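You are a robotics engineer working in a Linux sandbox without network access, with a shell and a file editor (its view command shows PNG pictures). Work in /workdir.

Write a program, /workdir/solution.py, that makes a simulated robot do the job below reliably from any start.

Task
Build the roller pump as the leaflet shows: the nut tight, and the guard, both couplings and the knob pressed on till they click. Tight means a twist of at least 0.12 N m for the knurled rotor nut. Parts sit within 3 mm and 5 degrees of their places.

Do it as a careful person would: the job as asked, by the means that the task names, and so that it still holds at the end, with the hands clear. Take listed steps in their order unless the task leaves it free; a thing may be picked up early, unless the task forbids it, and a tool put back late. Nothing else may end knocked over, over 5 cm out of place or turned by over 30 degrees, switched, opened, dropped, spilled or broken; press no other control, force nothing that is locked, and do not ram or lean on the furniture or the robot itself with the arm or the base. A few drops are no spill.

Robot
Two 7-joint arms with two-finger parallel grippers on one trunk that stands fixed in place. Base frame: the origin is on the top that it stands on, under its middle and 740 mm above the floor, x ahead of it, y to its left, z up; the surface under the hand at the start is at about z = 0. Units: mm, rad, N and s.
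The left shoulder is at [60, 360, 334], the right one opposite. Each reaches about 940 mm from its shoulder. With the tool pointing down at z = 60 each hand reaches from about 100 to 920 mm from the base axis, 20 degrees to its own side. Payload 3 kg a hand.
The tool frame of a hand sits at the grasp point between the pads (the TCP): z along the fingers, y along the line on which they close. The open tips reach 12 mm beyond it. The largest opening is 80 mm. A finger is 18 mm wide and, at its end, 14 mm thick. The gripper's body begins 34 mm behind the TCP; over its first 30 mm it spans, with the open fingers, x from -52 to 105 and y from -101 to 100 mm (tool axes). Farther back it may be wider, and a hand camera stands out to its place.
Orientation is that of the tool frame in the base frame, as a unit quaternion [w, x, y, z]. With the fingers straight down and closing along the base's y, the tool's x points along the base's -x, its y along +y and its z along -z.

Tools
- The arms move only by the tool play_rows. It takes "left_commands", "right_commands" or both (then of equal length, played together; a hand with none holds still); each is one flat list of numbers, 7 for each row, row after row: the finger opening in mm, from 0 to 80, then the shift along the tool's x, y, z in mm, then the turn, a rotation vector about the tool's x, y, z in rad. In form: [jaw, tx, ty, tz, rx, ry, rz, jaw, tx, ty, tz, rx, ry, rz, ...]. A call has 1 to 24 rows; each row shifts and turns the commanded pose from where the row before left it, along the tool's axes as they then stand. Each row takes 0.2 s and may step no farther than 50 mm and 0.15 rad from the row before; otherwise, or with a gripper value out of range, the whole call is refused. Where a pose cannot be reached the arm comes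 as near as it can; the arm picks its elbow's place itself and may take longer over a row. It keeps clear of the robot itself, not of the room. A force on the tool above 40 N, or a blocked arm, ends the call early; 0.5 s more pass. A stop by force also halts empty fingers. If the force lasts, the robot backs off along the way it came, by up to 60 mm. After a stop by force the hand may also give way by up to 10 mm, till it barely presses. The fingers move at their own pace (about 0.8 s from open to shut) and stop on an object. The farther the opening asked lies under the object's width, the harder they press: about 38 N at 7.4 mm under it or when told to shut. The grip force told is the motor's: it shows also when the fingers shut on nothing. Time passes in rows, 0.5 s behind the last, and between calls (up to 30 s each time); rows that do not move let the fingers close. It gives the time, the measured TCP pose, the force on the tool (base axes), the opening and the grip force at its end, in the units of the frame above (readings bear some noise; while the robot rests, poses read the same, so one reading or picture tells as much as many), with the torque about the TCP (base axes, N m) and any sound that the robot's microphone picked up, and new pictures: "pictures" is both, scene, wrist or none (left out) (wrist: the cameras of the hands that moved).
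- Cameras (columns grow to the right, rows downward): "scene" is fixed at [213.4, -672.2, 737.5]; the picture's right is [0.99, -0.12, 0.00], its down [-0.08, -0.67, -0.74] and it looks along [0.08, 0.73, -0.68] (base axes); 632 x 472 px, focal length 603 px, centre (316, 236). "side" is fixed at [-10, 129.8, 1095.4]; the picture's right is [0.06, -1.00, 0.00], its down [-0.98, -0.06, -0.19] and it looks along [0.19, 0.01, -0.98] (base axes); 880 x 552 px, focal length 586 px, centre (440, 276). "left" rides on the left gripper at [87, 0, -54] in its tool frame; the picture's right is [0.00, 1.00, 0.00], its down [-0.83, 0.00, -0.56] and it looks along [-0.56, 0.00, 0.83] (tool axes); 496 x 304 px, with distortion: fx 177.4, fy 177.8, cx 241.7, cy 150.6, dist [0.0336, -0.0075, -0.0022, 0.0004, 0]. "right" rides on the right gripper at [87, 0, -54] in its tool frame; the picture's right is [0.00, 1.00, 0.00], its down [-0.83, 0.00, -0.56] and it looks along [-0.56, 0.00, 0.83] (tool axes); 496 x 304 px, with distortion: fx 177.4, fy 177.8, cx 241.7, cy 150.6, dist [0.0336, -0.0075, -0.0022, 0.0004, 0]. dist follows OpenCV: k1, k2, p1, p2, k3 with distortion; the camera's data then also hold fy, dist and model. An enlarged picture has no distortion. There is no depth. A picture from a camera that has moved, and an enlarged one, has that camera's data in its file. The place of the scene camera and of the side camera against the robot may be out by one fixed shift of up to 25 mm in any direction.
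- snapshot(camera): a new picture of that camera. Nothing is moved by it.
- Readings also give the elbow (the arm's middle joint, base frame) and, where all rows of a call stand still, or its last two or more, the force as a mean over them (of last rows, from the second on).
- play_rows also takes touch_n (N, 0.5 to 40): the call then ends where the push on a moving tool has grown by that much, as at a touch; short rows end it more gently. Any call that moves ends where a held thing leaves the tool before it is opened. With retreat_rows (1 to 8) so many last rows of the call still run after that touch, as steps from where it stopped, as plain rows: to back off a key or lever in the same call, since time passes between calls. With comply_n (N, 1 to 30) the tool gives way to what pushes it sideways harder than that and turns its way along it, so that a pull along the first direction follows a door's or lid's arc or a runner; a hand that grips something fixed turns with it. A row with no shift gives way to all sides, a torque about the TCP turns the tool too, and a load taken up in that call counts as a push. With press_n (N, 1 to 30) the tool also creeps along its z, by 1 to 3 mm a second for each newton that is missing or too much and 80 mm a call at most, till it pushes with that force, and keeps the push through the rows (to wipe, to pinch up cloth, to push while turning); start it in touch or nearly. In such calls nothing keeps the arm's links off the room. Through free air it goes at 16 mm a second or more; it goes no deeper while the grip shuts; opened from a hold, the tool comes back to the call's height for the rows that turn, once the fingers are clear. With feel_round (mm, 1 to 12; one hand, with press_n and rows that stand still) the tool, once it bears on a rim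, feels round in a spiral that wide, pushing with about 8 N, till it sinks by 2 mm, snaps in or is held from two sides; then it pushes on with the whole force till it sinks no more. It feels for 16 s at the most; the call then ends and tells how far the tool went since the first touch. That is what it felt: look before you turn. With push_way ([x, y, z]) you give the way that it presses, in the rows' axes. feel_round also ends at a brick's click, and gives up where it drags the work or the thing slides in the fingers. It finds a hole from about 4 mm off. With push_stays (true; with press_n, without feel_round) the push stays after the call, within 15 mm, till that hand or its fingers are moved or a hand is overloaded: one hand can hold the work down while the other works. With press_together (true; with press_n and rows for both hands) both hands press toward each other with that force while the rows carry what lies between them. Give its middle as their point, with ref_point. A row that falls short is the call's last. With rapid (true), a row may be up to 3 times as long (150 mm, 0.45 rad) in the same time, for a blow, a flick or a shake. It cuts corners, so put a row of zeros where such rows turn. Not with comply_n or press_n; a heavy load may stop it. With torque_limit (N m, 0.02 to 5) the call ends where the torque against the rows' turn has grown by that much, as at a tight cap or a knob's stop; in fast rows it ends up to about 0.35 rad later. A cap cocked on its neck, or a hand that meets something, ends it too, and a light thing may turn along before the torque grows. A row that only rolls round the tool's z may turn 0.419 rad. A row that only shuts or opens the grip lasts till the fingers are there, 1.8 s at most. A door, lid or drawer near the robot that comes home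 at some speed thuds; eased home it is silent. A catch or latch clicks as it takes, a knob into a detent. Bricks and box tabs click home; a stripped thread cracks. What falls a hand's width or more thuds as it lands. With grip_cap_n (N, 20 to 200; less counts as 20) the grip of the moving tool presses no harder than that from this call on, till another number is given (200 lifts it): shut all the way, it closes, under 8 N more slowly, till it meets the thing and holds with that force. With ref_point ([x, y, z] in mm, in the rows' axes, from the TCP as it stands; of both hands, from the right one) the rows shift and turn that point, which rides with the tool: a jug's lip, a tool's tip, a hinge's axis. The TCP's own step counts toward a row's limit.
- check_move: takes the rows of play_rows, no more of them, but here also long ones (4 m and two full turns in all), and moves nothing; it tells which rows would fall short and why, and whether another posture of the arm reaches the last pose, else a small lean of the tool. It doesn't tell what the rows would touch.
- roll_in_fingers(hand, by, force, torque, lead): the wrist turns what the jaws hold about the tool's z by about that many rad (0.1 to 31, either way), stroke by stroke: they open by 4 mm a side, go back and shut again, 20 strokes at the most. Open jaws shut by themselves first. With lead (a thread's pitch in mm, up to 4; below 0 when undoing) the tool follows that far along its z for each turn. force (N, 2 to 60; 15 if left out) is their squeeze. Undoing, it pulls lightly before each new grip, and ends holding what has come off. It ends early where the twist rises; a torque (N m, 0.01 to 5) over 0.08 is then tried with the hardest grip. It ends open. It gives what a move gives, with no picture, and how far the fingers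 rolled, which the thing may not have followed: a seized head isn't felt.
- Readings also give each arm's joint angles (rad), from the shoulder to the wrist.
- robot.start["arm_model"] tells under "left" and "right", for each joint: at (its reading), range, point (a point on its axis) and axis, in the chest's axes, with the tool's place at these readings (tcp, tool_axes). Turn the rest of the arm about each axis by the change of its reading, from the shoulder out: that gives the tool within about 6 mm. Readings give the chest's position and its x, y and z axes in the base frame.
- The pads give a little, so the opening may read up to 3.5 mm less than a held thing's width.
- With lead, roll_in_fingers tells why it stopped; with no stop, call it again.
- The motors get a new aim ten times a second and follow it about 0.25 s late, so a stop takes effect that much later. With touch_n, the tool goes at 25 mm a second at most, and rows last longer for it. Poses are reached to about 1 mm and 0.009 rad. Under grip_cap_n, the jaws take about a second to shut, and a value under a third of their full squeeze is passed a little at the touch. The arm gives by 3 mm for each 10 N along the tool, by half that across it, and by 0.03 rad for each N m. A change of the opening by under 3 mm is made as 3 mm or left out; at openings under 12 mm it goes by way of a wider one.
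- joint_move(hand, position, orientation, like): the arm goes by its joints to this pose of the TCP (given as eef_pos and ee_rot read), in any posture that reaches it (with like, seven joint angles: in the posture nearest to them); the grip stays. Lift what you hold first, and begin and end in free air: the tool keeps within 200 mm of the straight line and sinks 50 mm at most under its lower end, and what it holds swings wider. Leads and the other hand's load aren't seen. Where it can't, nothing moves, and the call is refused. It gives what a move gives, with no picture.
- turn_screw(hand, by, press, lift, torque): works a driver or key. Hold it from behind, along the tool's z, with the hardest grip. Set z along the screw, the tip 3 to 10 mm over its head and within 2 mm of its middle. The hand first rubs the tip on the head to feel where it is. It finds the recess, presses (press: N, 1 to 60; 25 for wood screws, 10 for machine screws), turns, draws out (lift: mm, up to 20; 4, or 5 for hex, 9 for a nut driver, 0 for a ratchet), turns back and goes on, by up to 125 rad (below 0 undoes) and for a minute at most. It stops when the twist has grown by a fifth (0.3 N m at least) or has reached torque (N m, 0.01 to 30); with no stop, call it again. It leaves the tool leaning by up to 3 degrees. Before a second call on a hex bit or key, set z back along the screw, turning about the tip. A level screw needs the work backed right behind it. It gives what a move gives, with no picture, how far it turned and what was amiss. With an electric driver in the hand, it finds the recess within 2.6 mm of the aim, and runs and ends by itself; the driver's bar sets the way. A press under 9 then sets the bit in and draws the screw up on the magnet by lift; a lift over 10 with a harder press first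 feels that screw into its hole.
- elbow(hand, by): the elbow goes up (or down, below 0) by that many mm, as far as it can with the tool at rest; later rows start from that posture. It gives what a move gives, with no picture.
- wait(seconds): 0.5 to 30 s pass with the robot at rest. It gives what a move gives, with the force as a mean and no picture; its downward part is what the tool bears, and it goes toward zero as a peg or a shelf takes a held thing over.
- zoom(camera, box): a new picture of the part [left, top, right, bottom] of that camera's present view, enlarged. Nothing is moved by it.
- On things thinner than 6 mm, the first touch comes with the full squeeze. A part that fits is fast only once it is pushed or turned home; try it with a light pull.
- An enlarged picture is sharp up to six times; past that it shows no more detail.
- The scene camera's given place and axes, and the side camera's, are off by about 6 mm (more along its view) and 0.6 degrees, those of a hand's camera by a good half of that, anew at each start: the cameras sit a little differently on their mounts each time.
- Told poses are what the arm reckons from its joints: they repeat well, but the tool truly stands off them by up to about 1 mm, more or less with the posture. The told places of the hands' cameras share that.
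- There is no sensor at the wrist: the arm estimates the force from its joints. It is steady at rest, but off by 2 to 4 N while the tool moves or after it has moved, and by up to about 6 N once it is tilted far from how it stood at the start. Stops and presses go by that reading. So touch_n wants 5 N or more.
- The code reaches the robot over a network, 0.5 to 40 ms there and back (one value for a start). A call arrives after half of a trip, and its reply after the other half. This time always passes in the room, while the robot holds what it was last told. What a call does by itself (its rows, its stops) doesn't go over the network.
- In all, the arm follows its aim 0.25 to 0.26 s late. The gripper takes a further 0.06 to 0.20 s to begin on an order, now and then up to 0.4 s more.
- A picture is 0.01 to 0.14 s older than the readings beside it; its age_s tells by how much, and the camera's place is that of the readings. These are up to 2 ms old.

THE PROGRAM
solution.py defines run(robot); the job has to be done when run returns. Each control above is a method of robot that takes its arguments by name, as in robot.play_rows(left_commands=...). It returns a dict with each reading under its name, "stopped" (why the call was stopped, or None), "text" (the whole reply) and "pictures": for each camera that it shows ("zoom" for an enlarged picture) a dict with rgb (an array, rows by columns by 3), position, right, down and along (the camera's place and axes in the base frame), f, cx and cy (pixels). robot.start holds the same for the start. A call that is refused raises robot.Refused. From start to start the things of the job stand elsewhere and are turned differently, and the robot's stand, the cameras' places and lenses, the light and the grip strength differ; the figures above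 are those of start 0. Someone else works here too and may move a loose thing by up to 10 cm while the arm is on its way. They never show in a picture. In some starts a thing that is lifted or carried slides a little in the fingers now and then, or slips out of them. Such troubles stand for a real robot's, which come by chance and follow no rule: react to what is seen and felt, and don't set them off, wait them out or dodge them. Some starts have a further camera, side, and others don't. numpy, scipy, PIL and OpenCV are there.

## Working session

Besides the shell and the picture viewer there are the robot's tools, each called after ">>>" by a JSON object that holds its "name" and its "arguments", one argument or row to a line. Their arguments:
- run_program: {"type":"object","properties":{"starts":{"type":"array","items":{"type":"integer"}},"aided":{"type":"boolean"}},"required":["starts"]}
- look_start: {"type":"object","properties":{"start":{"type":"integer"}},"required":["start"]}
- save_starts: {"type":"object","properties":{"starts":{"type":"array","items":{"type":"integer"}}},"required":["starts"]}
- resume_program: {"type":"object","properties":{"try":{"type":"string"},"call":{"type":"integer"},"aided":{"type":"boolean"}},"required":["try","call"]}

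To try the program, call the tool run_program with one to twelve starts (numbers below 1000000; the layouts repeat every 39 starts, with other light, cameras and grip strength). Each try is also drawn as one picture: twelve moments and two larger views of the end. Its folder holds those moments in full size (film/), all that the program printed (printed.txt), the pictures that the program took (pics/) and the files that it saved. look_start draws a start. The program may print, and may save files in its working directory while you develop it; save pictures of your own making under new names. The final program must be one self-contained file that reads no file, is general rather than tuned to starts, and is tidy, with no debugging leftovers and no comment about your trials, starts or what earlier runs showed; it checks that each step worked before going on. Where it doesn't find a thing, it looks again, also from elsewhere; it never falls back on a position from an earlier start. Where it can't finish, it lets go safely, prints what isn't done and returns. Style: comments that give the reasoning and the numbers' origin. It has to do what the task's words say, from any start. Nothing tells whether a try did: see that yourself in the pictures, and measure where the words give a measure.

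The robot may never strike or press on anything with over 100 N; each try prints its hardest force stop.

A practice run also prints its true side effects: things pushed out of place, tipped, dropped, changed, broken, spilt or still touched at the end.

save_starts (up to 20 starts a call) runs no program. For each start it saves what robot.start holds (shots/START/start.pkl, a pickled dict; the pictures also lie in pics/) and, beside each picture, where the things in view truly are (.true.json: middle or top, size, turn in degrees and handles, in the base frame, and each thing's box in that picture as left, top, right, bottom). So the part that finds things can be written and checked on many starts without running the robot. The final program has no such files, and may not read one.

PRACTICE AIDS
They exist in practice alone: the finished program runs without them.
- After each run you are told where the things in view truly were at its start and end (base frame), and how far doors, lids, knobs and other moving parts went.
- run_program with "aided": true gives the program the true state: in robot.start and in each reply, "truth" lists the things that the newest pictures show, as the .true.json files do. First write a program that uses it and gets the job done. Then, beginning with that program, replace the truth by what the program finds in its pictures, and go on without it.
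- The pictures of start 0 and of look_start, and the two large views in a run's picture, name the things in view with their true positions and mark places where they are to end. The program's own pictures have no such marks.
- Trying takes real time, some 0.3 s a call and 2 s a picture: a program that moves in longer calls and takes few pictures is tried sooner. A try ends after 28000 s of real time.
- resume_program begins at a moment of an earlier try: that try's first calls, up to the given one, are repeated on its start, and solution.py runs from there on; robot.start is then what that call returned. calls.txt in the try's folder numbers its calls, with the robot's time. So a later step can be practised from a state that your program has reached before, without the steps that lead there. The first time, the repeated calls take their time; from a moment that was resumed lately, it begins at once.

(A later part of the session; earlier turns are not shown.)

>>> {"name": "run_program", "arguments": {
  "starts": [86,78,79,81,84,87]
}}

```text
start 86: the program ran to its end; ended at 1694 s after 1118 calls; force stops 0; side effects: none; picture: runs/054_start86/film.png
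truly, at the start (base frame, mm): pump rotor middle [161.0, 52.0, 16.0], turned 14.0 degrees; nylon roller middle [254.0, 33.0, 9.0], turned -67.0 degrees; nylon roller middle [278.0, -81.0, 9.0], turned -131.0 degrees; nylon roller middle [252.0, 309.0, 9.0], turned 25.0 degrees; nylon roller middle [291.0, 181.0, 9.0], turned 92.0 degrees; rotor plate middle [361.0, 225.0, 4.0], turned 32.0 degrees; hose cassette middle [292.0, -202.0, 25.0], turned 171.0 degrees; knurled rotor nut middle [11.0, 256.0, 7.0], turned -16.0 degrees; rotor guard middle [202.0, -531.0, 12.0], turned -112.0 degrees; inlet coupling middle [321.0, -387.0, 9.0], turned 27.0 degrees; outlet coupling middle [306.0, 70.0, 9.0], turned -30.0 degrees; speed knob middle [40.0, -229.0, 9.0], turned 152.0 degrees; pump leaflet middle [521.0, -116.0, 133.0], turned -90.0 degrees
truly, at the end (base frame, mm): pump rotor middle [175.0, -78.0, 64.0], turned 89.0 degrees; nylon roller middle [158.0, -94.0, 65.0], turned -100.0 degrees; nylon roller middle [192.0, -62.0, 65.0], turned 17.0 degrees; nylon roller middle [159.0, -61.0, 65.0], turned -33.0 degrees; nylon roller middle [191.0, -96.0, 65.0], turned -75.0 degrees; rotor plate middle [175.0, -78.0, 78.0], turned 0.0 degrees; hose cassette middle [174.0, -92.0, 71.0], turned -90.0 degrees; knurled rotor nut middle [175.0, -78.0, 90.0], turned -107.0 degrees; rotor guard middle [174.0, -79.0, 93.0], turned 58.0 degrees; inlet coupling middle [159.0, -140.0, 101.0], turned 163.0 degrees; outlet coupling middle [190.0, -140.0, 102.0], turned -133.0 degrees; speed knob middle [139.0, -172.0, 57.0], turned 121.0 degrees; filtered sample flask middle [190.0, -855.0, 9.0], turned -95.0 degrees; pond sample flask middle [90.0, -855.0, 9.0], turned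 -86.0 degrees; meter leaflet middle [518.0, 700.0, 133.0], turned -90.0 degrees
truly, parts that move: white sample box inner wall turns from 90 (shut) to 0 (open) degrees: -0 at the start, -0 to -0 on the way, -0 at the end
Trying again: the roller was not between the fingers.
Trying again: the roller slipped out of the fingers.
Trying again: the nut could not be reached.
Trying again: the cassette does not lie as it seemed to.
Trying again: the outlet coupling slipped out of the fingers.
The outlet coupling is not home.
The outlet coupling is not home.
The outlet coupling is not home.
The inlet coupling is not home.

start 78: the program ran to its end; ended at 1123 s after 713 calls; force stops 0; side effects: none; picture: runs/054_start78/film.png
truly, at the start (base frame, mm): pump rotor middle [331.0, 211.0, 16.0], turned 114.0 degrees; nylon roller middle [493.0, 401.0, 9.0], turned 140.0 degrees; nylon roller middle [240.0, 258.0, 9.0], turned 47.0 degrees; nylon roller middle [91.0, 52.0, 9.0], turned -134.0 degrees; nylon roller middle [289.0, 275.0, 9.0], turned 88.0 degrees; rotor plate middle [193.0, 341.0, 4.0], turned -87.0 degrees; hose cassette middle [357.0, 73.0, 25.0], turned -58.0 degrees; knurled rotor nut middle [438.0, 219.0, 7.0], turned -84.0 degrees; rotor guard middle [249.0, -219.0, 12.0], turned 166.0 degrees; inlet coupling middle [140.0, 176.0, 9.0], turned 157.0 degrees; outlet coupling middle [304.0, -74.0, 9.0], turned -158.0 degrees; speed knob middle [382.0, -204.0, 9.0], turned 48.0 degrees; pump leaflet middle [573.0, 34.0, 133.0], turned -89.0 degrees; reading knob middle [385.0, 640.0, 9.0], turned 90.0 degrees; thumb nut middle [310.0, 555.0, 9.0], turned 90.0 degrees; thumb nut middle [310.0, 620.0, 9.0], turned 90.0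 degrees
truly, at the end (base frame, mm): pump rotor middle [225.0, 72.0, 64.0], turned -1.0 degrees; nylon roller middle [242.0, 89.0, 65.0], turned 32.0 degrees; nylon roller middle [209.0, 89.0, 65.0], turned -175.0 degrees; nylon roller middle [242.0, 55.0, 65.0], turned 75.0 degrees; nylon roller middle [208.0, 56.0, 65.0], turned 29.0 degrees; rotor plate middle [226.0, 73.0, 78.0], turned 90.0 degrees; hose cassette middle [225.0, 58.0, 71.0], turned -90.0 degrees; knurled rotor nut middle [225.0, 72.0, 90.0], turned 53.0 degrees; rotor guard middle [225.0, 71.0, 93.0], turned 166.0 degrees; inlet coupling middle [210.0, 10.0, 101.0], turned -109.0 degrees; outlet coupling middle [241.0, 10.0, 102.0], turned -42.0 degrees; speed knob middle [189.0, -22.0, 57.0], turned 63.0 degrees; filtered sample flask middle [240.0, -705.0, 9.0], turned -95.0 degrees; main board middle [225.0, 675.0, 25.0], turned -90.0 degrees; pond sample flask middle [140.0, -705.0, 9.0], turned -86.0 degrees; meter chassis middle [225.0, 850.0, 32.0], turned -90.0 degrees
truly, parts that move: white sample box inner wall turns from 90 (shut) to 0 (open) degrees: -0 at the start, -0 to -0 on the way, -0 at the end; white sample box wall top turns from 90 (shut) to 0 (open) degrees: -0 at the start, -0 to -0 on the way, -0 at the end; white sample box front wall turns from 90 (shut) to 0 (open) degrees: -0 at the start, -0 to -0 on the way, -0 at the end; white sample box right front ear turns from 90 (shut) to 0 (open) degrees: -0 at the start, -0 to -0 on the way, -0 at the end
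Trying again: the plate or something near it was in the hand's way.

start 79: the program ran to its end; ended at 1081 s after 702 calls; force stops 0; side effects: none; picture: runs/054_start79/film.png
truly, at the start (base frame, mm): pump rotor middle [177.0, -92.0, 16.0], turned -102.0 degrees; nylon roller middle [335.0, 69.0, 9.0], turned 58.0 degrees; nylon roller middle [300.0, 221.0, 9.0], turned 98.0 degrees; nylon roller middle [350.0, 135.0, 9.0], turned 163.0 degrees; nylon roller middle [457.0, -5.0, 9.0], turned -2.0 degrees; rotor plate middle [202.0, 64.0, 4.0], turned 80.0 degrees; hose cassette middle [432.0, -198.0, 25.0], turned -21.0 degrees; knurled rotor nut middle [205.0, 5.0, 7.0], turned -106.0 degrees; rotor guard middle [336.0, -361.0, 12.0], turned -89.0 degrees; inlet coupling middle [384.0, -18.0, 9.0], turned 164.0 degrees; outlet coupling middle [322.0, -473.0, 9.0], turned 107.0 degrees; speed knob middle [247.0, -335.0, 9.0], turned -31.0 degrees; pump leaflet middle [619.0, -150.0, 133.0], turned -90.0 degrees; thumb nut middle [360.0, 355.0, 9.0], turned 90.0 degrees; reading knob middle [435.0, 440.0, 9.0], turned 90.0 degrees; thumb nut middle [360.0, 420.0, 9.0], turned 90.0 degrees
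truly, at the end (base frame, mm): pump rotor middle [275.0, -128.0, 64.0], turned 91.0 degrees; nylon roller middle [258.0, -111.0, 65.0], turned 134.0 degrees; nylon roller middle [259.0, -145.0, 65.0], turned -8.0 degrees; nylon roller middle [292.0, -144.0, 65.0], turned 148.0 degrees; nylon roller middle [292.0, -111.0, 65.0], turned -107.0 degrees; rotor plate middle [276.0, -128.0, 78.0], turned 90.0 degrees; hose cassette middle [275.0, -142.0, 71.0], turned -90.0 degrees; knurled rotor nut middle [275.0, -128.0, 90.0], turned -91.0 degrees; rotor guard middle [275.0, -129.0, 93.0], turned -90.0 degrees; inlet coupling middle [260.0, -190.0, 101.0], turned 27.0 degrees; outlet coupling middle [291.0, -190.0, 102.0], turned -42.0 degrees; speed knob middle [239.0, -222.0, 57.0], turned 44.0 degrees; meter chassis middle [275.0, 650.0, 32.0], turned -90.0 degrees; pond sample flask middle [190.0, -905.0, 9.0], turned -86.0 degrees; filtered sample flask middle [290.0, -905.0, 9.0], turned -95.0 degrees; meter cover middle [405.0, 650.0, 23.0], turned -90.0 degrees
Trying again: the rotor slipped out of the fingers.

start 81: the program ran to its end; ended at 702 s after 470 calls; force stops 0; side effects: none; picture: runs/054_start81/film.png
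truly, at the start (base frame, mm): pump rotor middle [114.0, 7.0, 16.0], turned -57.0 degrees; nylon roller middle [199.0, 129.0, 9.0], turned -77.0 degrees; nylon roller middle [418.0, 81.0, 9.0], turned 41.0 degrees; nylon roller middle [146.0, 72.0, 9.0], turned 41.0 degrees; nylon roller middle [387.0, 19.0, 9.0], turned 157.0 degrees; rotor plate middle [200.0, 285.0, 4.0], turned -45.0 degrees; hose cassette middle [412.0, -108.0, 25.0], turned -29.0 degrees; knurled rotor nut middle [145.0, -79.0, 7.0], turned 1.0 degrees; rotor guard middle [247.0, -422.0, 12.0], turned 139.0 degrees; inlet coupling middle [343.0, 15.0, 9.0], turned -108.0 degrees; outlet coupling middle [258.0, -233.0, 9.0], turned -54.0 degrees; speed knob middle [533.0, -247.0, 9.0], turned -160.0 degrees; pump leaflet middle [615.0, 29.0, 133.0], turned -88.0 degrees
truly, at the end (base frame, mm): pump rotor middle [275.0, -28.0, 64.0], turned -89.0 degrees; nylon roller middle [292.0, -11.0, 65.0], turned 43.0 degrees; nylon roller middle [258.0, -12.0, 65.0], turned 119.0 degrees; nylon roller middle [292.0, -44.0, 65.0], turned -18.0 degrees; nylon roller middle [259.0, -45.0, 65.0], turned -25.0 degrees; rotor plate middle [264.0, 18.0, 64.0], turned 176.0 degrees; hose cassette middle [412.0, -108.0, 25.0], turned -29.0 degrees; knurled rotor nut middle [145.0, -79.0, 7.0], turned 1.0 degrees; rotor guard middle [247.0, -422.0, 12.0], turned 139.0 degrees; inlet coupling middle [343.0, 15.0, 9.0], turned -108.0 degrees; outlet coupling middle [258.0, -233.0, 9.0], turned -54.0 degrees; speed knob middle [533.0, -247.0, 9.0], turned -160.0 degrees; pond sample flask middle [190.0, -805.0, 9.0], turned -86.0 degrees; filtered sample flask middle [290.0, -805.0, 9.0], turned -95.0 degrees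; white sample box inner wall middle [240.0, -932.0, 2.0], turned to -0.0 degrees (shut 90.0, open 0.0)
truly, parts that move: white sample box inner wall turns from 90 (shut) to 0 (open) degrees: -0 at the start, -0 to -0 on the way, -0 at the end
Trying again: the rotor was not between the fingers.
Trying again: the plate slipped out of the fingers.
Stopped: no plate was found that could be taken. Not fitted: plate, nut, cassette, guard, knob, outlet coupling, inlet coupling.

start 84: the program ran to its end; ended at 843 s after 522 calls; force stops 0; side effects: none; picture: runs/054_start84/film.png
truly, at the start (base frame, mm): pump rotor middle [225.0, 383.0, 16.0], turned -110.0 degrees; nylon roller middle [250.0, 133.0, 9.0], turned 75.0 degrees; nylon roller middle [140.0, -20.0, 9.0], turned 14.0 degrees; nylon roller middle [210.0, 82.0, 9.0], turned 175.0 degrees; nylon roller middle [449.0, -179.0, 9.0], turned 16.0 degrees; rotor plate middle [346.0, 131.0, 4.0], turned -176.0 degrees; hose cassette middle [416.0, 25.0, 25.0], turned -167.0 degrees; knurled rotor nut middle [292.0, 340.0, 7.0], turned -127.0 degrees; rotor guard middle [111.0, -158.0, 12.0], turned 125.0 degrees; inlet coupling middle [414.0, -80.0, 9.0], turned -31.0 degrees; outlet coupling middle [432.0, -237.0, 9.0], turned -117.0 degrees; speed knob middle [342.0, -273.0, 9.0], turned -158.0 degrees; pump leaflet middle [619.0, -50.0, 133.0], turned -90.0 degrees; thumb nut middle [360.0, 455.0, 9.0], turned 90.0 degrees; reading knob middle [435.0, 540.0, 9.0], turned 90.0 degrees; thumb nut middle [360.0, 520.0, 9.0], turned 90.0 degrees
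truly, at the end (base frame, mm): pump rotor middle [275.0, -28.0, 64.0], turned 180.0 degrees; nylon roller middle [259.0, -11.0, 65.0], turned -59.0 degrees; nylon roller middle [258.0, -45.0, 65.0], turned 127.0 degrees; nylon roller middle [292.0, -45.0, 65.0], turned 166.0 degrees; rotor plate middle [276.0, -28.0, 78.0], turned 90.0 degrees; hose cassette middle [275.0, -41.0, 71.0], turned -90.0 degrees; knurled rotor nut middle [275.0, -28.0, 90.0], turned -154.0 degrees; rotor guard middle [275.0, -28.0, 93.0], turned 154.0 degrees; inlet coupling middle [259.0, -89.0, 101.0], turned -151.0 degrees; outlet coupling middle [290.0, -89.0, 101.0], turned -44.0 degrees; speed knob middle [239.0, -122.0, 57.0], turned -144.0 degrees; pond sample flask middle [190.0, -805.0, 9.0], turned -86.0 degrees; meter chassis middle [275.0, 750.0, 32.0], turned -90.0 degrees; filtered sample flask middle [290.0, -805.0, 9.0], turned -95.0 degrees; meter cover middle [405.0, 750.0, 23.0], turned -90.0 degrees; optics block middle [286.0, 920.0, 10.0], turned -90.0 degrees

start 87: the program ran to its end; ended at 1092 s after 699 calls; force stops 0; side effects: none; picture: runs/054_start87/film.png
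truly, at the start (base frame, mm): pump rotor middle [465.0, 165.0, 16.0], turned 122.0 degrees; nylon roller middle [405.0, -15.0, 9.0], turned 168.0 degrees; nylon roller middle [382.0, 54.0, 9.0], turned 176.0 degrees; nylon roller middle [461.0, 78.0, 9.0], turned 76.0 degrees; nylon roller middle [352.0, -24.0, 9.0], turned -138.0 degrees; rotor plate middle [172.0, 95.0, 4.0], turned -43.0 degrees; hose cassette middle [426.0, -156.0, 25.0], turned -85.0 degrees; knurled rotor nut middle [278.0, 19.0, 7.0], turned 73.0 degrees; rotor guard middle [175.0, -456.0, 12.0], turned -92.0 degrees; inlet coupling middle [361.0, -331.0, 9.0], turned -104.0 degrees; outlet coupling middle [180.0, -271.0, 9.0], turned -112.0 degrees; speed knob middle [303.0, -531.0, 9.0], turned 164.0 degrees; pump leaflet middle [619.0, -150.0, 133.0], turned -90.0 degrees; thumb nut middle [360.0, 355.0, 9.0], turned 90.0 degrees
truly, at the end (base frame, mm): pump rotor middle [275.0, -128.0, 64.0], turned 90.0 degrees; nylon roller middle [258.0, -111.0, 65.0], turned -118.0 degrees; nylon roller middle [292.0, -111.0, 65.0], turned 160.0 degrees; nylon roller middle [292.0, -144.0, 65.0], turned -118.0 degrees; nylon roller middle [258.0, -145.0, 65.0], turned -171.0 degrees; rotor plate middle [276.0, -127.0, 78.0], turned 90.0 degrees; hose cassette middle [275.0, -142.0, 71.0], turned -89.0 degrees; knurled rotor nut middle [275.0, -128.0, 90.0], turned 73.0 degrees; rotor guard middle [275.0, -129.0, 93.0], turned -122.0 degrees; inlet coupling middle [260.0, -190.0, 101.0], turned -149.0 degrees; outlet coupling middle [291.0, -190.0, 101.0], turned -17.0 degrees; speed knob middle [239.0, -222.0, 57.0], turned -76.0 degrees; measuring vial middle [275.0, 905.0, 31.0], turned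 -90.0 degrees; optics block middle [286.0, 820.0, 10.0], turned -90.0 degrees; meter chassis middle [275.0, 650.0, 32.0], turned -90.0 degrees; pond sample flask middle [190.0, -905.0, 9.0], turned -86.0 degrees
```

```bash
cd /workdir; cat /tmp/kin_v10.txt | tail -40; ps aux | grep kin.py | head
```

```text
19 27s sw20: rol(26,207)>(410,460) l t0.85; pla(192,282)>(420,-350) r t0.85; inl(405,88)>(389,171) l t0.00R; inl c8+7; SHORT 69.94702938566279; SHORT 80.74584064501822; SHORT 83.50109586846199
15 35s sw20: pla(152,240)>(370,130) r t0.85; out c12+8; out(108,-0)>(360,137) l t0.10R; inl(235,-198)>(359,163) l t0.00R; inl c12+3
23 48s sw18: rol c7+5; gua(210,-314)>(400,-480) r t0.85; out c14+0; out(248,-149)>(370,183) l t-0.25R; inl c7+6; NOSWING inl; MISHAP no carry; inl(455,146)>(429,193) l t0.55; inl(430,179)>(468,183) l t0.85
7 41s sw15: inl(459,96)>(390,173) l t0.00; inl c7+6; NOSWING inl; MISHAP no carry; inl(390,159)>(384,211) l t0.55; inl c11+3
34 60s sw17: rol c6+7; out(354,-73)>(410,141) l t0.70; inl(262,-277)>(388,213) l t0.00; inl c7+6; NOSWING inl; MISHAP no carry; inl(390,199)>(392,250) l t0.55; inl c11+3
4 37s sw15: rol c9+4; rol(146,272)>(420,370) l t1.00; out(122,-20)>(220,-203) l t-0.25R; inl(456,-23)>(430,-132) r t0.00R
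2 29s sw22: kno(327,-468)>(380,60) r t0.30; inl(204,-273)>(391,67) l t0.00R; inl(379,59)>(420,64) l t0.85
5 43s sw15: rol(97,21)>(300,120) r t0.85; kno(465,-372)>(440,10) r t0.00; out c16+5; out(176,-360)>(299,97) r t1.00R; inl(401,-207)>(428,30) r t0.00; inl(419,41)>(411,76) r t0.85
10 43s sw23: rol c11+4; rol(153,242)>(370,-100) r t-0.45; pla(189,416)>(370,-130) l t1.00; nut(399,380)>(350,-130) r t0.55; gua c6+8; out(323,90)>(311,-117) l t-0.25R; inl(315,-40)>(352,-97) l t0.85
13 14s sw13: 
16 28s sw19: rol c5+6; rol(106,38)>(420,-330) r t0.30; out c5+7; out(167,-288)>(224,-190) l t-0.45; inl(189,-55)>(227,-202) l t-0.25R
17 27s sw17: out(400,-140)>(424,-317) r t0.55; inl(320,-177)>(393,-180) r t0.30; inl c8+4
21 74s sw16: rol(153,266)>(420,410) l t1.00; nut(220,376)>(410,450) l t0.85
22 61s sw12: 
24 25s sw18: nut(194,330)>(220,190) r t-0.45; inl c10+4
25 113s sw19: rol(391,-466)>(370,-10) r t0.30; pla(213,122)>(260,60) l t0.55; gua(219,-437)>(220,-10) r t0.85; kno(345,-468)>(380,-40) r t0.30; NOSWING inl; inl(429,-165)>(426,-71) l t-0.45
26 41s sw16: rol(212,348)>(220,200) r t-0.45; inl(423,-234)>(448,-196) r t-0.45
27 35s sw18: rot c7+6; inl(326,-104)>(421,203) l t-0.25R; inl c8+9
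28 66s sw17: kno(524,-411)>(370,161) r t0.00; inl(208,89)>(213,201) r t0.30; inl c11+4
29 56s sw19: nut c4+8; kno(267,-427)>(440,10) r t0.70; inl(297,15)>(320,99) r t0.00R; inl(309,89)>(349,94) r t-0.45
31 29s sw13: rol(153,238)>(190,210) r t-0.45; inl(445,119)>(442,246) l t-0.45; inl c7+7
32 27s sw19: out(344,49)>(393,161) l t-0.25R; inl(470,-181)>(450,102) l t0.00R; inl c8+7
33 65s sw12: rol(196,344)>(410,450) l t1.00; rol(302,418)>(410,450) l t0.55; out(257,-113)>(230,-199) l t0.00R; inl(515,-277)>(244,-190) l t0.85
36 18s sw16: 
20 76s sw17: rol(348,477)>(400,-50) l t0.30; pla c16+4; pla(191,371)>(380,-60) r t-0.45R; nut(425,413)>(400,-50) l t0.00; gua c6+7; inl c9+8; inl(191,248)>(347,-68) r t0.00R
35 31s sw24: rol c6+7; out(206,-154)>(426,-432) r t0.85; inl(250,-248)>(420,-324) r t0.85
agent    13896  0.0  0.0   4320  2704 ?        S    23:20   0:00 grep kin.py
```

```bash
cd /workdir; cat dev/brief.sh; ls; ls tries 2>/dev/null | tail -12; wc -l src/*.py
```

```text
#!/bin/bash
# dev/brief.sh RUN : checks, mishaps, stops per start
for d in runs/$1_*; do echo "== $d"; grep -E "check|MISHAP|limit|leant|pop|blocked|thud|left the tool" $d/log.txt | sed -E 's/^\[[0-9]*s (v[0-9]*)\] */\1 /' | awk '/check \[/{gsub(/[\[\]]/,""); printf "[z%s l%s s%s] ", $5,$6,$7; next} {print "\n" substr($0,1,170)}'; echo; done
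dev
pics
runs
shots
solution.py
src
src_v10
src_v7
src_v8
src_v9
start0
view
    14 src/00_head.py
    86 src/10_geometry.py
   159 src/20_shapes.py
    93 src/30_parts.py
   166 src/40_views.py
   175 src/50_finding.py
    77 src/55_linkage.py
   233 src/60_arm.py
   223 src/70_planning.py
   218 src/80_bench.py
   130 src/85_grips.py
   257 src/87_handling.py
   225 src/90_fitting.py
    73 src/95_job.py
  2129 total
```

```bash
cd /workdir; dev/brief.sh 054
```

```text
== runs/054_start78
[z-0.43 l0.04 s0.81] [z0.29 l0.04 s0.91] [z0.59 l0.07 s0.75] [z1.06 l0.04 s0.80] [z0.56 l0.04 s0.82] 
v61 MISHAP the plate or something near it was in the hand's way
[z-0.08 l0.04 s0.95] [z-0.31 l0.04 s0.71] [z0.08 l0.04 s0.86] [z0.46 l0.53 s0.88] [z0.16 l0.29 s0.79] [z0.4 l0.73 s0.75] [z0.13 l0.27 s0.75] 
== runs/054_start79

v24 #97 play_rows [188.7, -96.2, 130.1] stop 5 (left hand): the held thing left the tool

v24 MISHAP the rotor slipped out of the fingers
[z-0.83 l0.03 s0.74] [z0.65 l0.03 s0.60] [z1.04 l0.03 s0.81] [z0.66 l0.03 s0.83] [z0.34 l0.03 s0.60] [z0.1 l0.03 s0.97] [z0.08 l0.03 s0.64] [z0.57 l0.03 s0.68] [z-0.18 l0.22 s0.80] [z0.03 l0.23 s0.79] [z0.15 l0.45 s0.77] [z0.12 l0.41 s0.61] 
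== runs/054_start81

v36 MISHAP the rotor was not between the fingers
[z-0.72 l0.03 s0.69] [z1.31 l0.03 s0.83] [z0.68 l0.03 s0.82] [z0.45 l0.01 s0.90] [z-0.37 l0.01 s0.76] 
v86 #370 play_rows [274.6, -28.6, 126.3] stop 23 (right hand): the held thing left the tool

v86 MISHAP the plate slipped out of the fingers

== runs/054_start84
[z-0.03 l0.04 s0.85] [z1.23 l0.02 s0.83] [z0.99 l0.04 s0.87] [z-0.08 l0.04 s0.77] [z0.22 l0.04 s0.86] [z-0.46 l0.04 s0.98] [z-0.11 l0.04 s0.85] [z-0.66 l0.02 s0.86] [z-0.31 l0.16 s0.93] [z-0.17 l0.31 s0.88] [z0.26 l0.31 s0.85] [z0.07 l0.47 s0.70] 
== runs/054_start86
[z0.31 l0.05 s0.72] 
v30 MISHAP the roller was not between the fingers
[z0.18 l0.02 s0.83] [z0.1 l0.05 s0.67] 
v52 #255 play_rows [277.0, -81.2, 75.2] stop 3 (left hand): the held thing left the tool

v52 MISHAP the roller slipped out of the fingers
[z0.21 l0.05 s0.86] [z0.46 l0.05 s0.78] [z0.13 l0.05 s0.98] 
v114 MISHAP the nut could not be reached
[z-0.37 l0.05 s0.69] 
v132 MISHAP the cassette does not lie as it seemed to
[z-0.47 l0.05 s0.88] [z0.03 l0.27 s0.94] [z-0.44 l0.60 s0.90] 
v174 #855 play_rows [301.0, 51.9, 130.0] heard: thud | stop 6 (left hand): the held thing left the tool

v174 MISHAP the outlet coupling slipped out of the fingers
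[z4.68 l0.65 s0.63] [z4.05 l0.29 s0.69] [z3.61 l0.31 s0.68] [z0.97 l5.54 s0.26] 
v223 check again 0.46
[z2.24 l5.68 s0.35] 
v227 check again 0.43

== runs/054_start87
[z-0.58 l0.01 s0.78] [z1.13 l0.01 s0.88] [z0.41 l0.01 s0.84] [z0.99 l0.01 s0.74] [z0.46 l0.01 s0.87] [z1.35 l0.02 s0.35] 
v57 check again 0.64
[z-0.37 l0.01 s0.79] [z0.63 l0.01 s0.72] [z-0.05 l0.19 s0.90] [z-0.4 l0.31 s0.86] [z-0.27 l0.30 s0.82] [z0.1 l0.45 s0.69] 
```

```bash
cd /workdir; cat src/90_fitting.py src/95_job.py
```

```text
# ---------------------------------------------------------------------------------------------
# Setting a part on the pump
# ---------------------------------------------------------------------------------------------

@dataclass(eq=False)
class Step:
    kind: Kind
    host: Kind  # the part that it goes on
    seat: tuple  # where it ends, in the host's frame
    gates: tuple  # heights over the seat at which it has to be in line with a pin or a rim
    clicks: bool = False


# In the leaflet's order.
STEPS = [Step(rotor, base, (0, 0, 1.5), (46.7, 23.5)),
         *(Step(roller, rotor, (*pin, 8), (24.7,)) for pin in PINS),
         Step(plate, rotor, (0, 0, 26.6), (20.1, 6.1)),
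         Step(nut, base, (0, 0, 36.1), (12.1,)),
         Step(cassette, base, (0, 0, 0), (50, 6)),
         Step(guard, cassette, (0, 0, 35.2), (4.3,), True),
         Step(knob, base, (*KNOB_SHAFT, 2), (11.5,), True),
         Step(outlet, cassette, (*PORTS[outlet.name], 40.4), (8.4,), True),
         Step(inlet, cassette, (*PORTS[inlet.name], 40.4), (8.4,), True)]
OVER_GATE = 18.0  # a carry ends this far up, in case the part has slid down in the fingers
ASKEW = 0.07  # rad: the 5 degrees allowed, less what a picture may be off by
FIRM = 31.0  # N: a push fit takes up to 30, and the next millimetre stays under the stop at 40
TWIST = 0.2  # N m for the nut: the 0.12 asked for, and a margin for the wrist's estimate


def refit(solids, place, view, freedom, jumps, scene, about=None):
    """Fit a shape that is most likely where it was, but may have made a jump from one of the lists.

    Each list is less likely than the one before. Returns the pose and how well it is borne out.
    """
    starts = [place, *(best_of(solids, place, some, view, 0.4, scene) for some in jumps)]
    places = [fit(solids, start, [view], freedom, 1.0, scene, about) for start in starts]
    scores = [support(solids, each, [view], scene) for each in places]
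    best = np.argmax(scores - 0.05 * np.arange(len(scores)))
    return places[best], scores[best]


class Fitting:
    """The carried part on its way from over the pump to its seat."""

    def __init__(self, job, step):
        self.job, self.step, self.kind = job, step, step.kind
        self.plan, self.arm = job.carried, job.carried.arm
        self.host = job.part_of_pump(step.host)
        self.host_place = job.base[self.arm] @ self.host.place
        self.seat = inverse(self.host_place) @ self.plan.goal
        self.tight = self.arm.clicked = False

    def over(self, height):
        return shift(z=height) @ self.host_place @ self.seat

    @property
    def scene(self):
        return [*self.job.scene(self.arm, self.host), (self.host.kind.solids, self.host_place)]

    @property
    def height(self):
        """How far the part is over its seat, if it hasn't moved in the fingers."""
        return (inverse(self.over(0)) @ self.arm.tool @ self.arm.hold)[2, 3]

    @property
    def askew(self):
        """How far the host is turned from standing square on the base."""
        return wrap(heading(inverse(self.job.base[self.arm]) @ self.host_place), QUARTER)

    @property
    def fast(self):
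        return self.arm.clicked if self.step.clicks else self.tight or self.kind is not nut

    def measure(self):
        """See in one picture how the part sits in the fingers and how its host stands."""
        arm, kind = self.arm, self.kind
        TAG[0] = 'gate ' + kind.name; STATE['place'] = self.host_place; STATE['hold'] = arm.hold  #DEV
        view = arm.look(np.vstack([apply(arm.tool @ arm.hold, 1.15 * kind.hull),
                                   ball(self.over(0)[:3, 3], 30)]))
        # One picture tells distance poorly, so the part is taken to slide only by its weight:
        # down as the hand stands now or stood at the grip, and round the line between the pads.
        pads, take = view.tool @ shift(z=3), self.plan.thing.place @ self.plan.grip.tool
        drops, ups = np.arange(-3, 12, 0.4), (UP, view.tool[:3, :3] @ take[2, :3])
        jumps = [[shift(*-drop * up) for drop in drops] for up in ups]
        jumps.append([shift(z=-drop) @ pads @ turn(y=swing) @ inverse(pads)
                      for drop in drops for swing in np.arange(-0.3, 0.31, 0.02)])
        held, score = refit(kind.solids, view.tool @ arm.hold, view,
                            (0.5, 0.3, 0.5, 0.005, 0.01, 0.005), jumps, self.scene, pads)
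        note('  measure', round(self.height, 1), 'held', (inverse(view.tool) @ held)[:3, 3] - arm.hold[:3, 3], np.degrees(rotation_vector(inverse(view.tool) @ held @ inverse(arm.hold)))[1], score)  #DEV
        if score < 0.3:
            raise Mishap(f"the {kind.name} sits badly in the fingers")
        arm.hold = inverse(view.tool) @ held
        self.see_host(view, held)

    def see_host(self, view, place):
        """Correct the host's pose from a view that has the part at that place."""
        host, starts = self.host.kind, [self.host_place]
        scene = [*self.job.scene(self.arm, self.host), (self.kind.solids, place)]
        if host is rotor:  # it has 7 degrees of play either way on its shaft
            starts += [self.host_place @ turn(z=0.05 * k - self.askew) for k in range(-2, 3)]
        freedom = 0.7, 0.7, 0.3, 0, 0, 0.04 if host is rotor else 0.003
        before = self.host_place  #DEV
        places = [fit(host.solids, start, [view], freedom, 1.5, scene) for start in starts]
        self.host_place = max(places, key=lambda seen: support(host.solids, seen, [view], scene))
        note('  host', self.host_place[:3, 3] - before[:3, 3], np.degrees(heading(inverse(before) @ self.host_place)), np.degrees(self.askew), support(host.solids, self.host_place, [view], scene))  #DEV

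    def pass_gate(self, gate):
        """Bring the part's hole over the pin, or its rim over the other, and a little way down."""
        for _ in range(3):
            self.job.lower(self.over(gate + 6), 4)
            self.measure()
            self.job.lower(self.over(gate + 2.5), 2)
            self.job.lower(self.over(max(gate - 5, 0)), 1.5)
            note('  passed', gate, (inverse(self.over(0)) @ self.arm.tool @ self.arm.hold)[:3, 3], self.arm.force)  #DEV
            if self.step.clicks:  # a push fit rubs from the start, so only force shows that it's on
                self.arm.push(FIRM)
            elif self.height > gate - 3.5:  # under a light push, the bevels may lead it on
                self.arm.push(1.5 * TOUCH, 6)
                if self.height > gate - 3.5:
                    self.arm.feel_for_hole()
            if self.arm.clicked or self.height < gate - 2:
                return
        raise Mishap(f"the {self.kind.name} did not go on")

    def insert(self):
        self.measure()
        for gate in self.step.gates:
            self.pass_gate(gate)
        if self.kind is plate:
            # The rotor's play is nearly the 5 degrees allowed, so the plate turns it to the middle.
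            self.host_place = self.host_place @ turn(z=-self.askew)
        if not self.arm.clicked:
            self.fasten()

    def fasten(self):
        """Push the part home, or run the nut down its thread till the wrist feels it tight."""
        arm, grip = self.arm, self.plan.grip
        if self.kind is not nut:
            self.job.lower(self.over(0), 2)
            arm.push(FIRM if self.step.clicks else TOUCH)
            note('  pressed', (inverse(self.over(0)) @ arm.tool @ arm.hold)[:3, 3], arm.force)  #DEV
            return
        arm.set_jaw(grip.width + SPARE)  # the nut settles on the thread by its own weight
        for _ in range(6):  # its 6 turns take three of these calls
            # The fingers start in line with the stud, low enough to keep hold all the way down.
            arm.ease(pose((self.over(2) @ grip.tool)[:3, 3], arm.aim[:3, :3]))
            arm.roll(25, TWIST)
            note('  rolled', (inverse(self.over(0)) @ arm.tool @ arm.hold)[:3, 3], arm.width, arm.reply[arm.side + '_moment'])  #DEV
            self.tight = "torque asked" in (arm.reply["stopped"] or "")
            if self.tight:
                break

    def inspect(self):
        """See the part's pose on its pin, if need be from other sides too."""
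        def seen_in(view):
            if self.host.kind is rotor:  # opening fingers may have turned it
                self.see_host(view, self.over(0))
            return refit(kind.solids, self.over(0), view, freedom, jumps, self.scene)

        arm, kind, gate = self.arm, self.kind, self.step.gates[0]
        freedom = 0.3, 0.3, 2, *[0.02 * self.step.clicks] * 2, 0.05 if kind.period else 0
        jumps = [[shift(z=z) for z in np.arange(-3, gate, 0.5)]]
        if self.step.clicks:  # a push fit may jam askew about the tip of its pin
            tip, slants = shift(*self.over(gate)[:3, 3]), grid((-0.3, -0.3), (0.3, 0.3), 0.05, 0)
            jumps.append([tip @ turn(*slant) @ inverse(tip) @ rise
                          for slant in slants.reshape(-1, 3) for rise in jumps[0][::2]])
        TAG[0] = 'check ' + kind.name; STATE['place'] = self.over(0)  #DEV
        place, score = seen_in(arm.look(ball(self.over(kind.height / 2)[:3, 3], kind.radius + 20)))
        note('  check', (inverse(self.over(0)) @ place)[:3, 3], np.degrees(lean(place)), score, self.fast)  #DEV
        if score < 0.45:
            views = self.job.circle(arm, self.over(0)[:3, 3], kind.radius + 20, 3)
            place, score = max(map(seen_in, views), key=lambda seen: seen[1], default=(None, 0))
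            note('  check again', score)  #DEV
        if score < 0.45 and not arm.clicked:
            self.job.loose = []
            raise Mishap(f"the {kind.name} is not on its seat")
        return place if score >= 0.45 else self.over(0)

    def regrip(self, place):
        """Take hold again of a part that is on its pin, in that pose, but isn't home."""
        arm, grips, spare = self.arm, [self.plan.grip], RELEASE + 2
        thing = Thing(self.kind, self.over(place[2, 3] - self.over(0)[2, 3]))
        if lean(place) > ASKEW:
            grips, spare = grips_for(thing, LEANING), SPARE
        takes = np.array([thing.place @ grip.tool for grip in grips])
        # The pads set a leaning part straight only along the line on which they close.
        left = np.abs(np.cross(takes[:, :3, 1], place[:3, 2])[:, 2])
        for _, i in ranked(arm, takes, grips[0].width + spare, self.scene,
                           [grip.cost for grip in grips] + 60 * left)[:4] or [(0, 0)]:
            if self.job.go(arm, shift(z=35) @ takes[i], takes[i], jaw=grips[i].width + spare):
                if not arm.ease(takes[i]) or arm.is_at(takes[i], 2):
                    arm.set_jaw(0)
                    self.plan.grip = grips[i]
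                    arm.hold, self.job.carried = inverse(grips[i].tool), self.plan
                    return
        self.job.loose = []
        raise Mishap(f"the {self.kind.name} could not be taken hold of again")

    def run(self):
        job, kind = self.job, self.kind
        if not job.carry(self.over(0), self.step.gates[0] + OVER_GATE):
            raise Mishap(f"the {kind.name} could not be carried to its place")
        try:
            self.insert()
        except Mishap:
            if job.carried:  # else it has slipped, and may well have fallen on to its pin
                raise
        for tries_left in (2, 1, 0):
            job.let_go()
            place = self.inspect()
            if self.fast and place[2, 3] < self.over(2.5)[2, 3] and lean(place) < ASKEW:
                break
            print(f"The {kind.name} is not home.")
            if tries_left:
                self.regrip(place)
                self.fasten()
            elif not self.arm.clicked:  # one that has clicked doesn't stand in the way of the rest
                job.loose = []
                raise Mishap(f"the {kind.name} would not go home")
        if self.host.kind is rotor:
            yaw = heading(inverse(job.base[self.arm]) @ self.host_place)
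            self.host.place = upright(*self.host.place[:3, 3], yaw)
        job.built.append(Thing(kind, self.host.place @ self.seat))


# ---------------------------------------------------------------------------------------------
# The job
# ---------------------------------------------------------------------------------------------

class Job(Handling):
    def seat(self, arm, step):
        return self.base[arm] @ self.part_of_pump(step.host).place @ shift(*step.seat)

    def seats(self, arm, grip, step):
        """The poses in which the step's part may end, and a cost for a hand that leans there."""
        seat = self.seat(arm, step)
        yaws = np.arange(0, WHOLE - 0.01, step.kind.period) if step.kind.period else ROUND
        cost = 2 * (HALF - lean(seat @ grip.tool)) ** 2
        if step.kind is nut and arm not in self.takers:  # screwing needs room to roll the hand
            cost = np.inf
        return np.array([seat @ turn(z=yaw) for yaw in yaws]), cost

    def direct_plan(self, thing, step, most):
        """A plan that brings the part straight to its seat, or None.

        The hand stays upright, but for a lying coupling: that it stands up on the way.
        """
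        if thing.lying and thing.kind in (inlet, outlet):
            grips = grips_for(thing, LEANING)
        elif lean(thing.place) < 0.05:
            # The fingers follow the nut down its thread, and must not come to drag the plate round.
            grips = grips_for(thing, [(0, 0, 3)] if thing.kind is nut else UPRIGHT)
        else:
            return None
        return self.choose(thing, grips, step.gates[0] + OVER_GATE,
                           lambda arm, grip: self.seats(arm, grip, step), most)

    def carry_out(self, step):
        # Nearer than 330 mm to its own shoulder, a hand that points down can't turn all round.
        self.takers = [arm for arm in self.arms if arm.polar(self.seat(arm, step))[0] > 330]
        self.failed, self.parted = [], None
        for arm in self.arms:
            arm.leeway = 0
        most = 14  # a plan that is harder than this is only taken once moving the part was no help
        for _ in range(25):
            try:
                note(step.kind.name)  #DEV
                thing = self.seek(step.kind)
                plan = self.direct_plan(thing, step, most)
                if plan:
                    self.pick(plan)
                    Fitting(self, step).run()
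                    return
                most += 6
                self.fetch(thing)
            except (Mishap, self.robot.Refused) as mishap:
                print(f"Trying again: {mishap}.")
                note('  MISHAP', mishap)  #DEV
                self.failed.append(self.errand)
                with contextlib.suppress(Mishap):  # a part that slips now has left the hand too
                    self.free_hands()
        raise Unfinished(f"the {step.kind.name} could not be fitted")


def run(robot):
    robot = Proxy(robot)  #DEV
    job = Job(robot)
    try:
        job.survey()
        for step in STEPS:
            CHECKPOINT(job, STEPS.index(step))  #DEV
            job.carry_out(step)
    except (Unfinished, robot.Refused) as reason:
        left = ", ".join(step.kind.name for step in STEPS[len(job.built) - 1:])
        print(f"Stopped: {reason}. Not fitted: {left}.")
    job.use(None)
```

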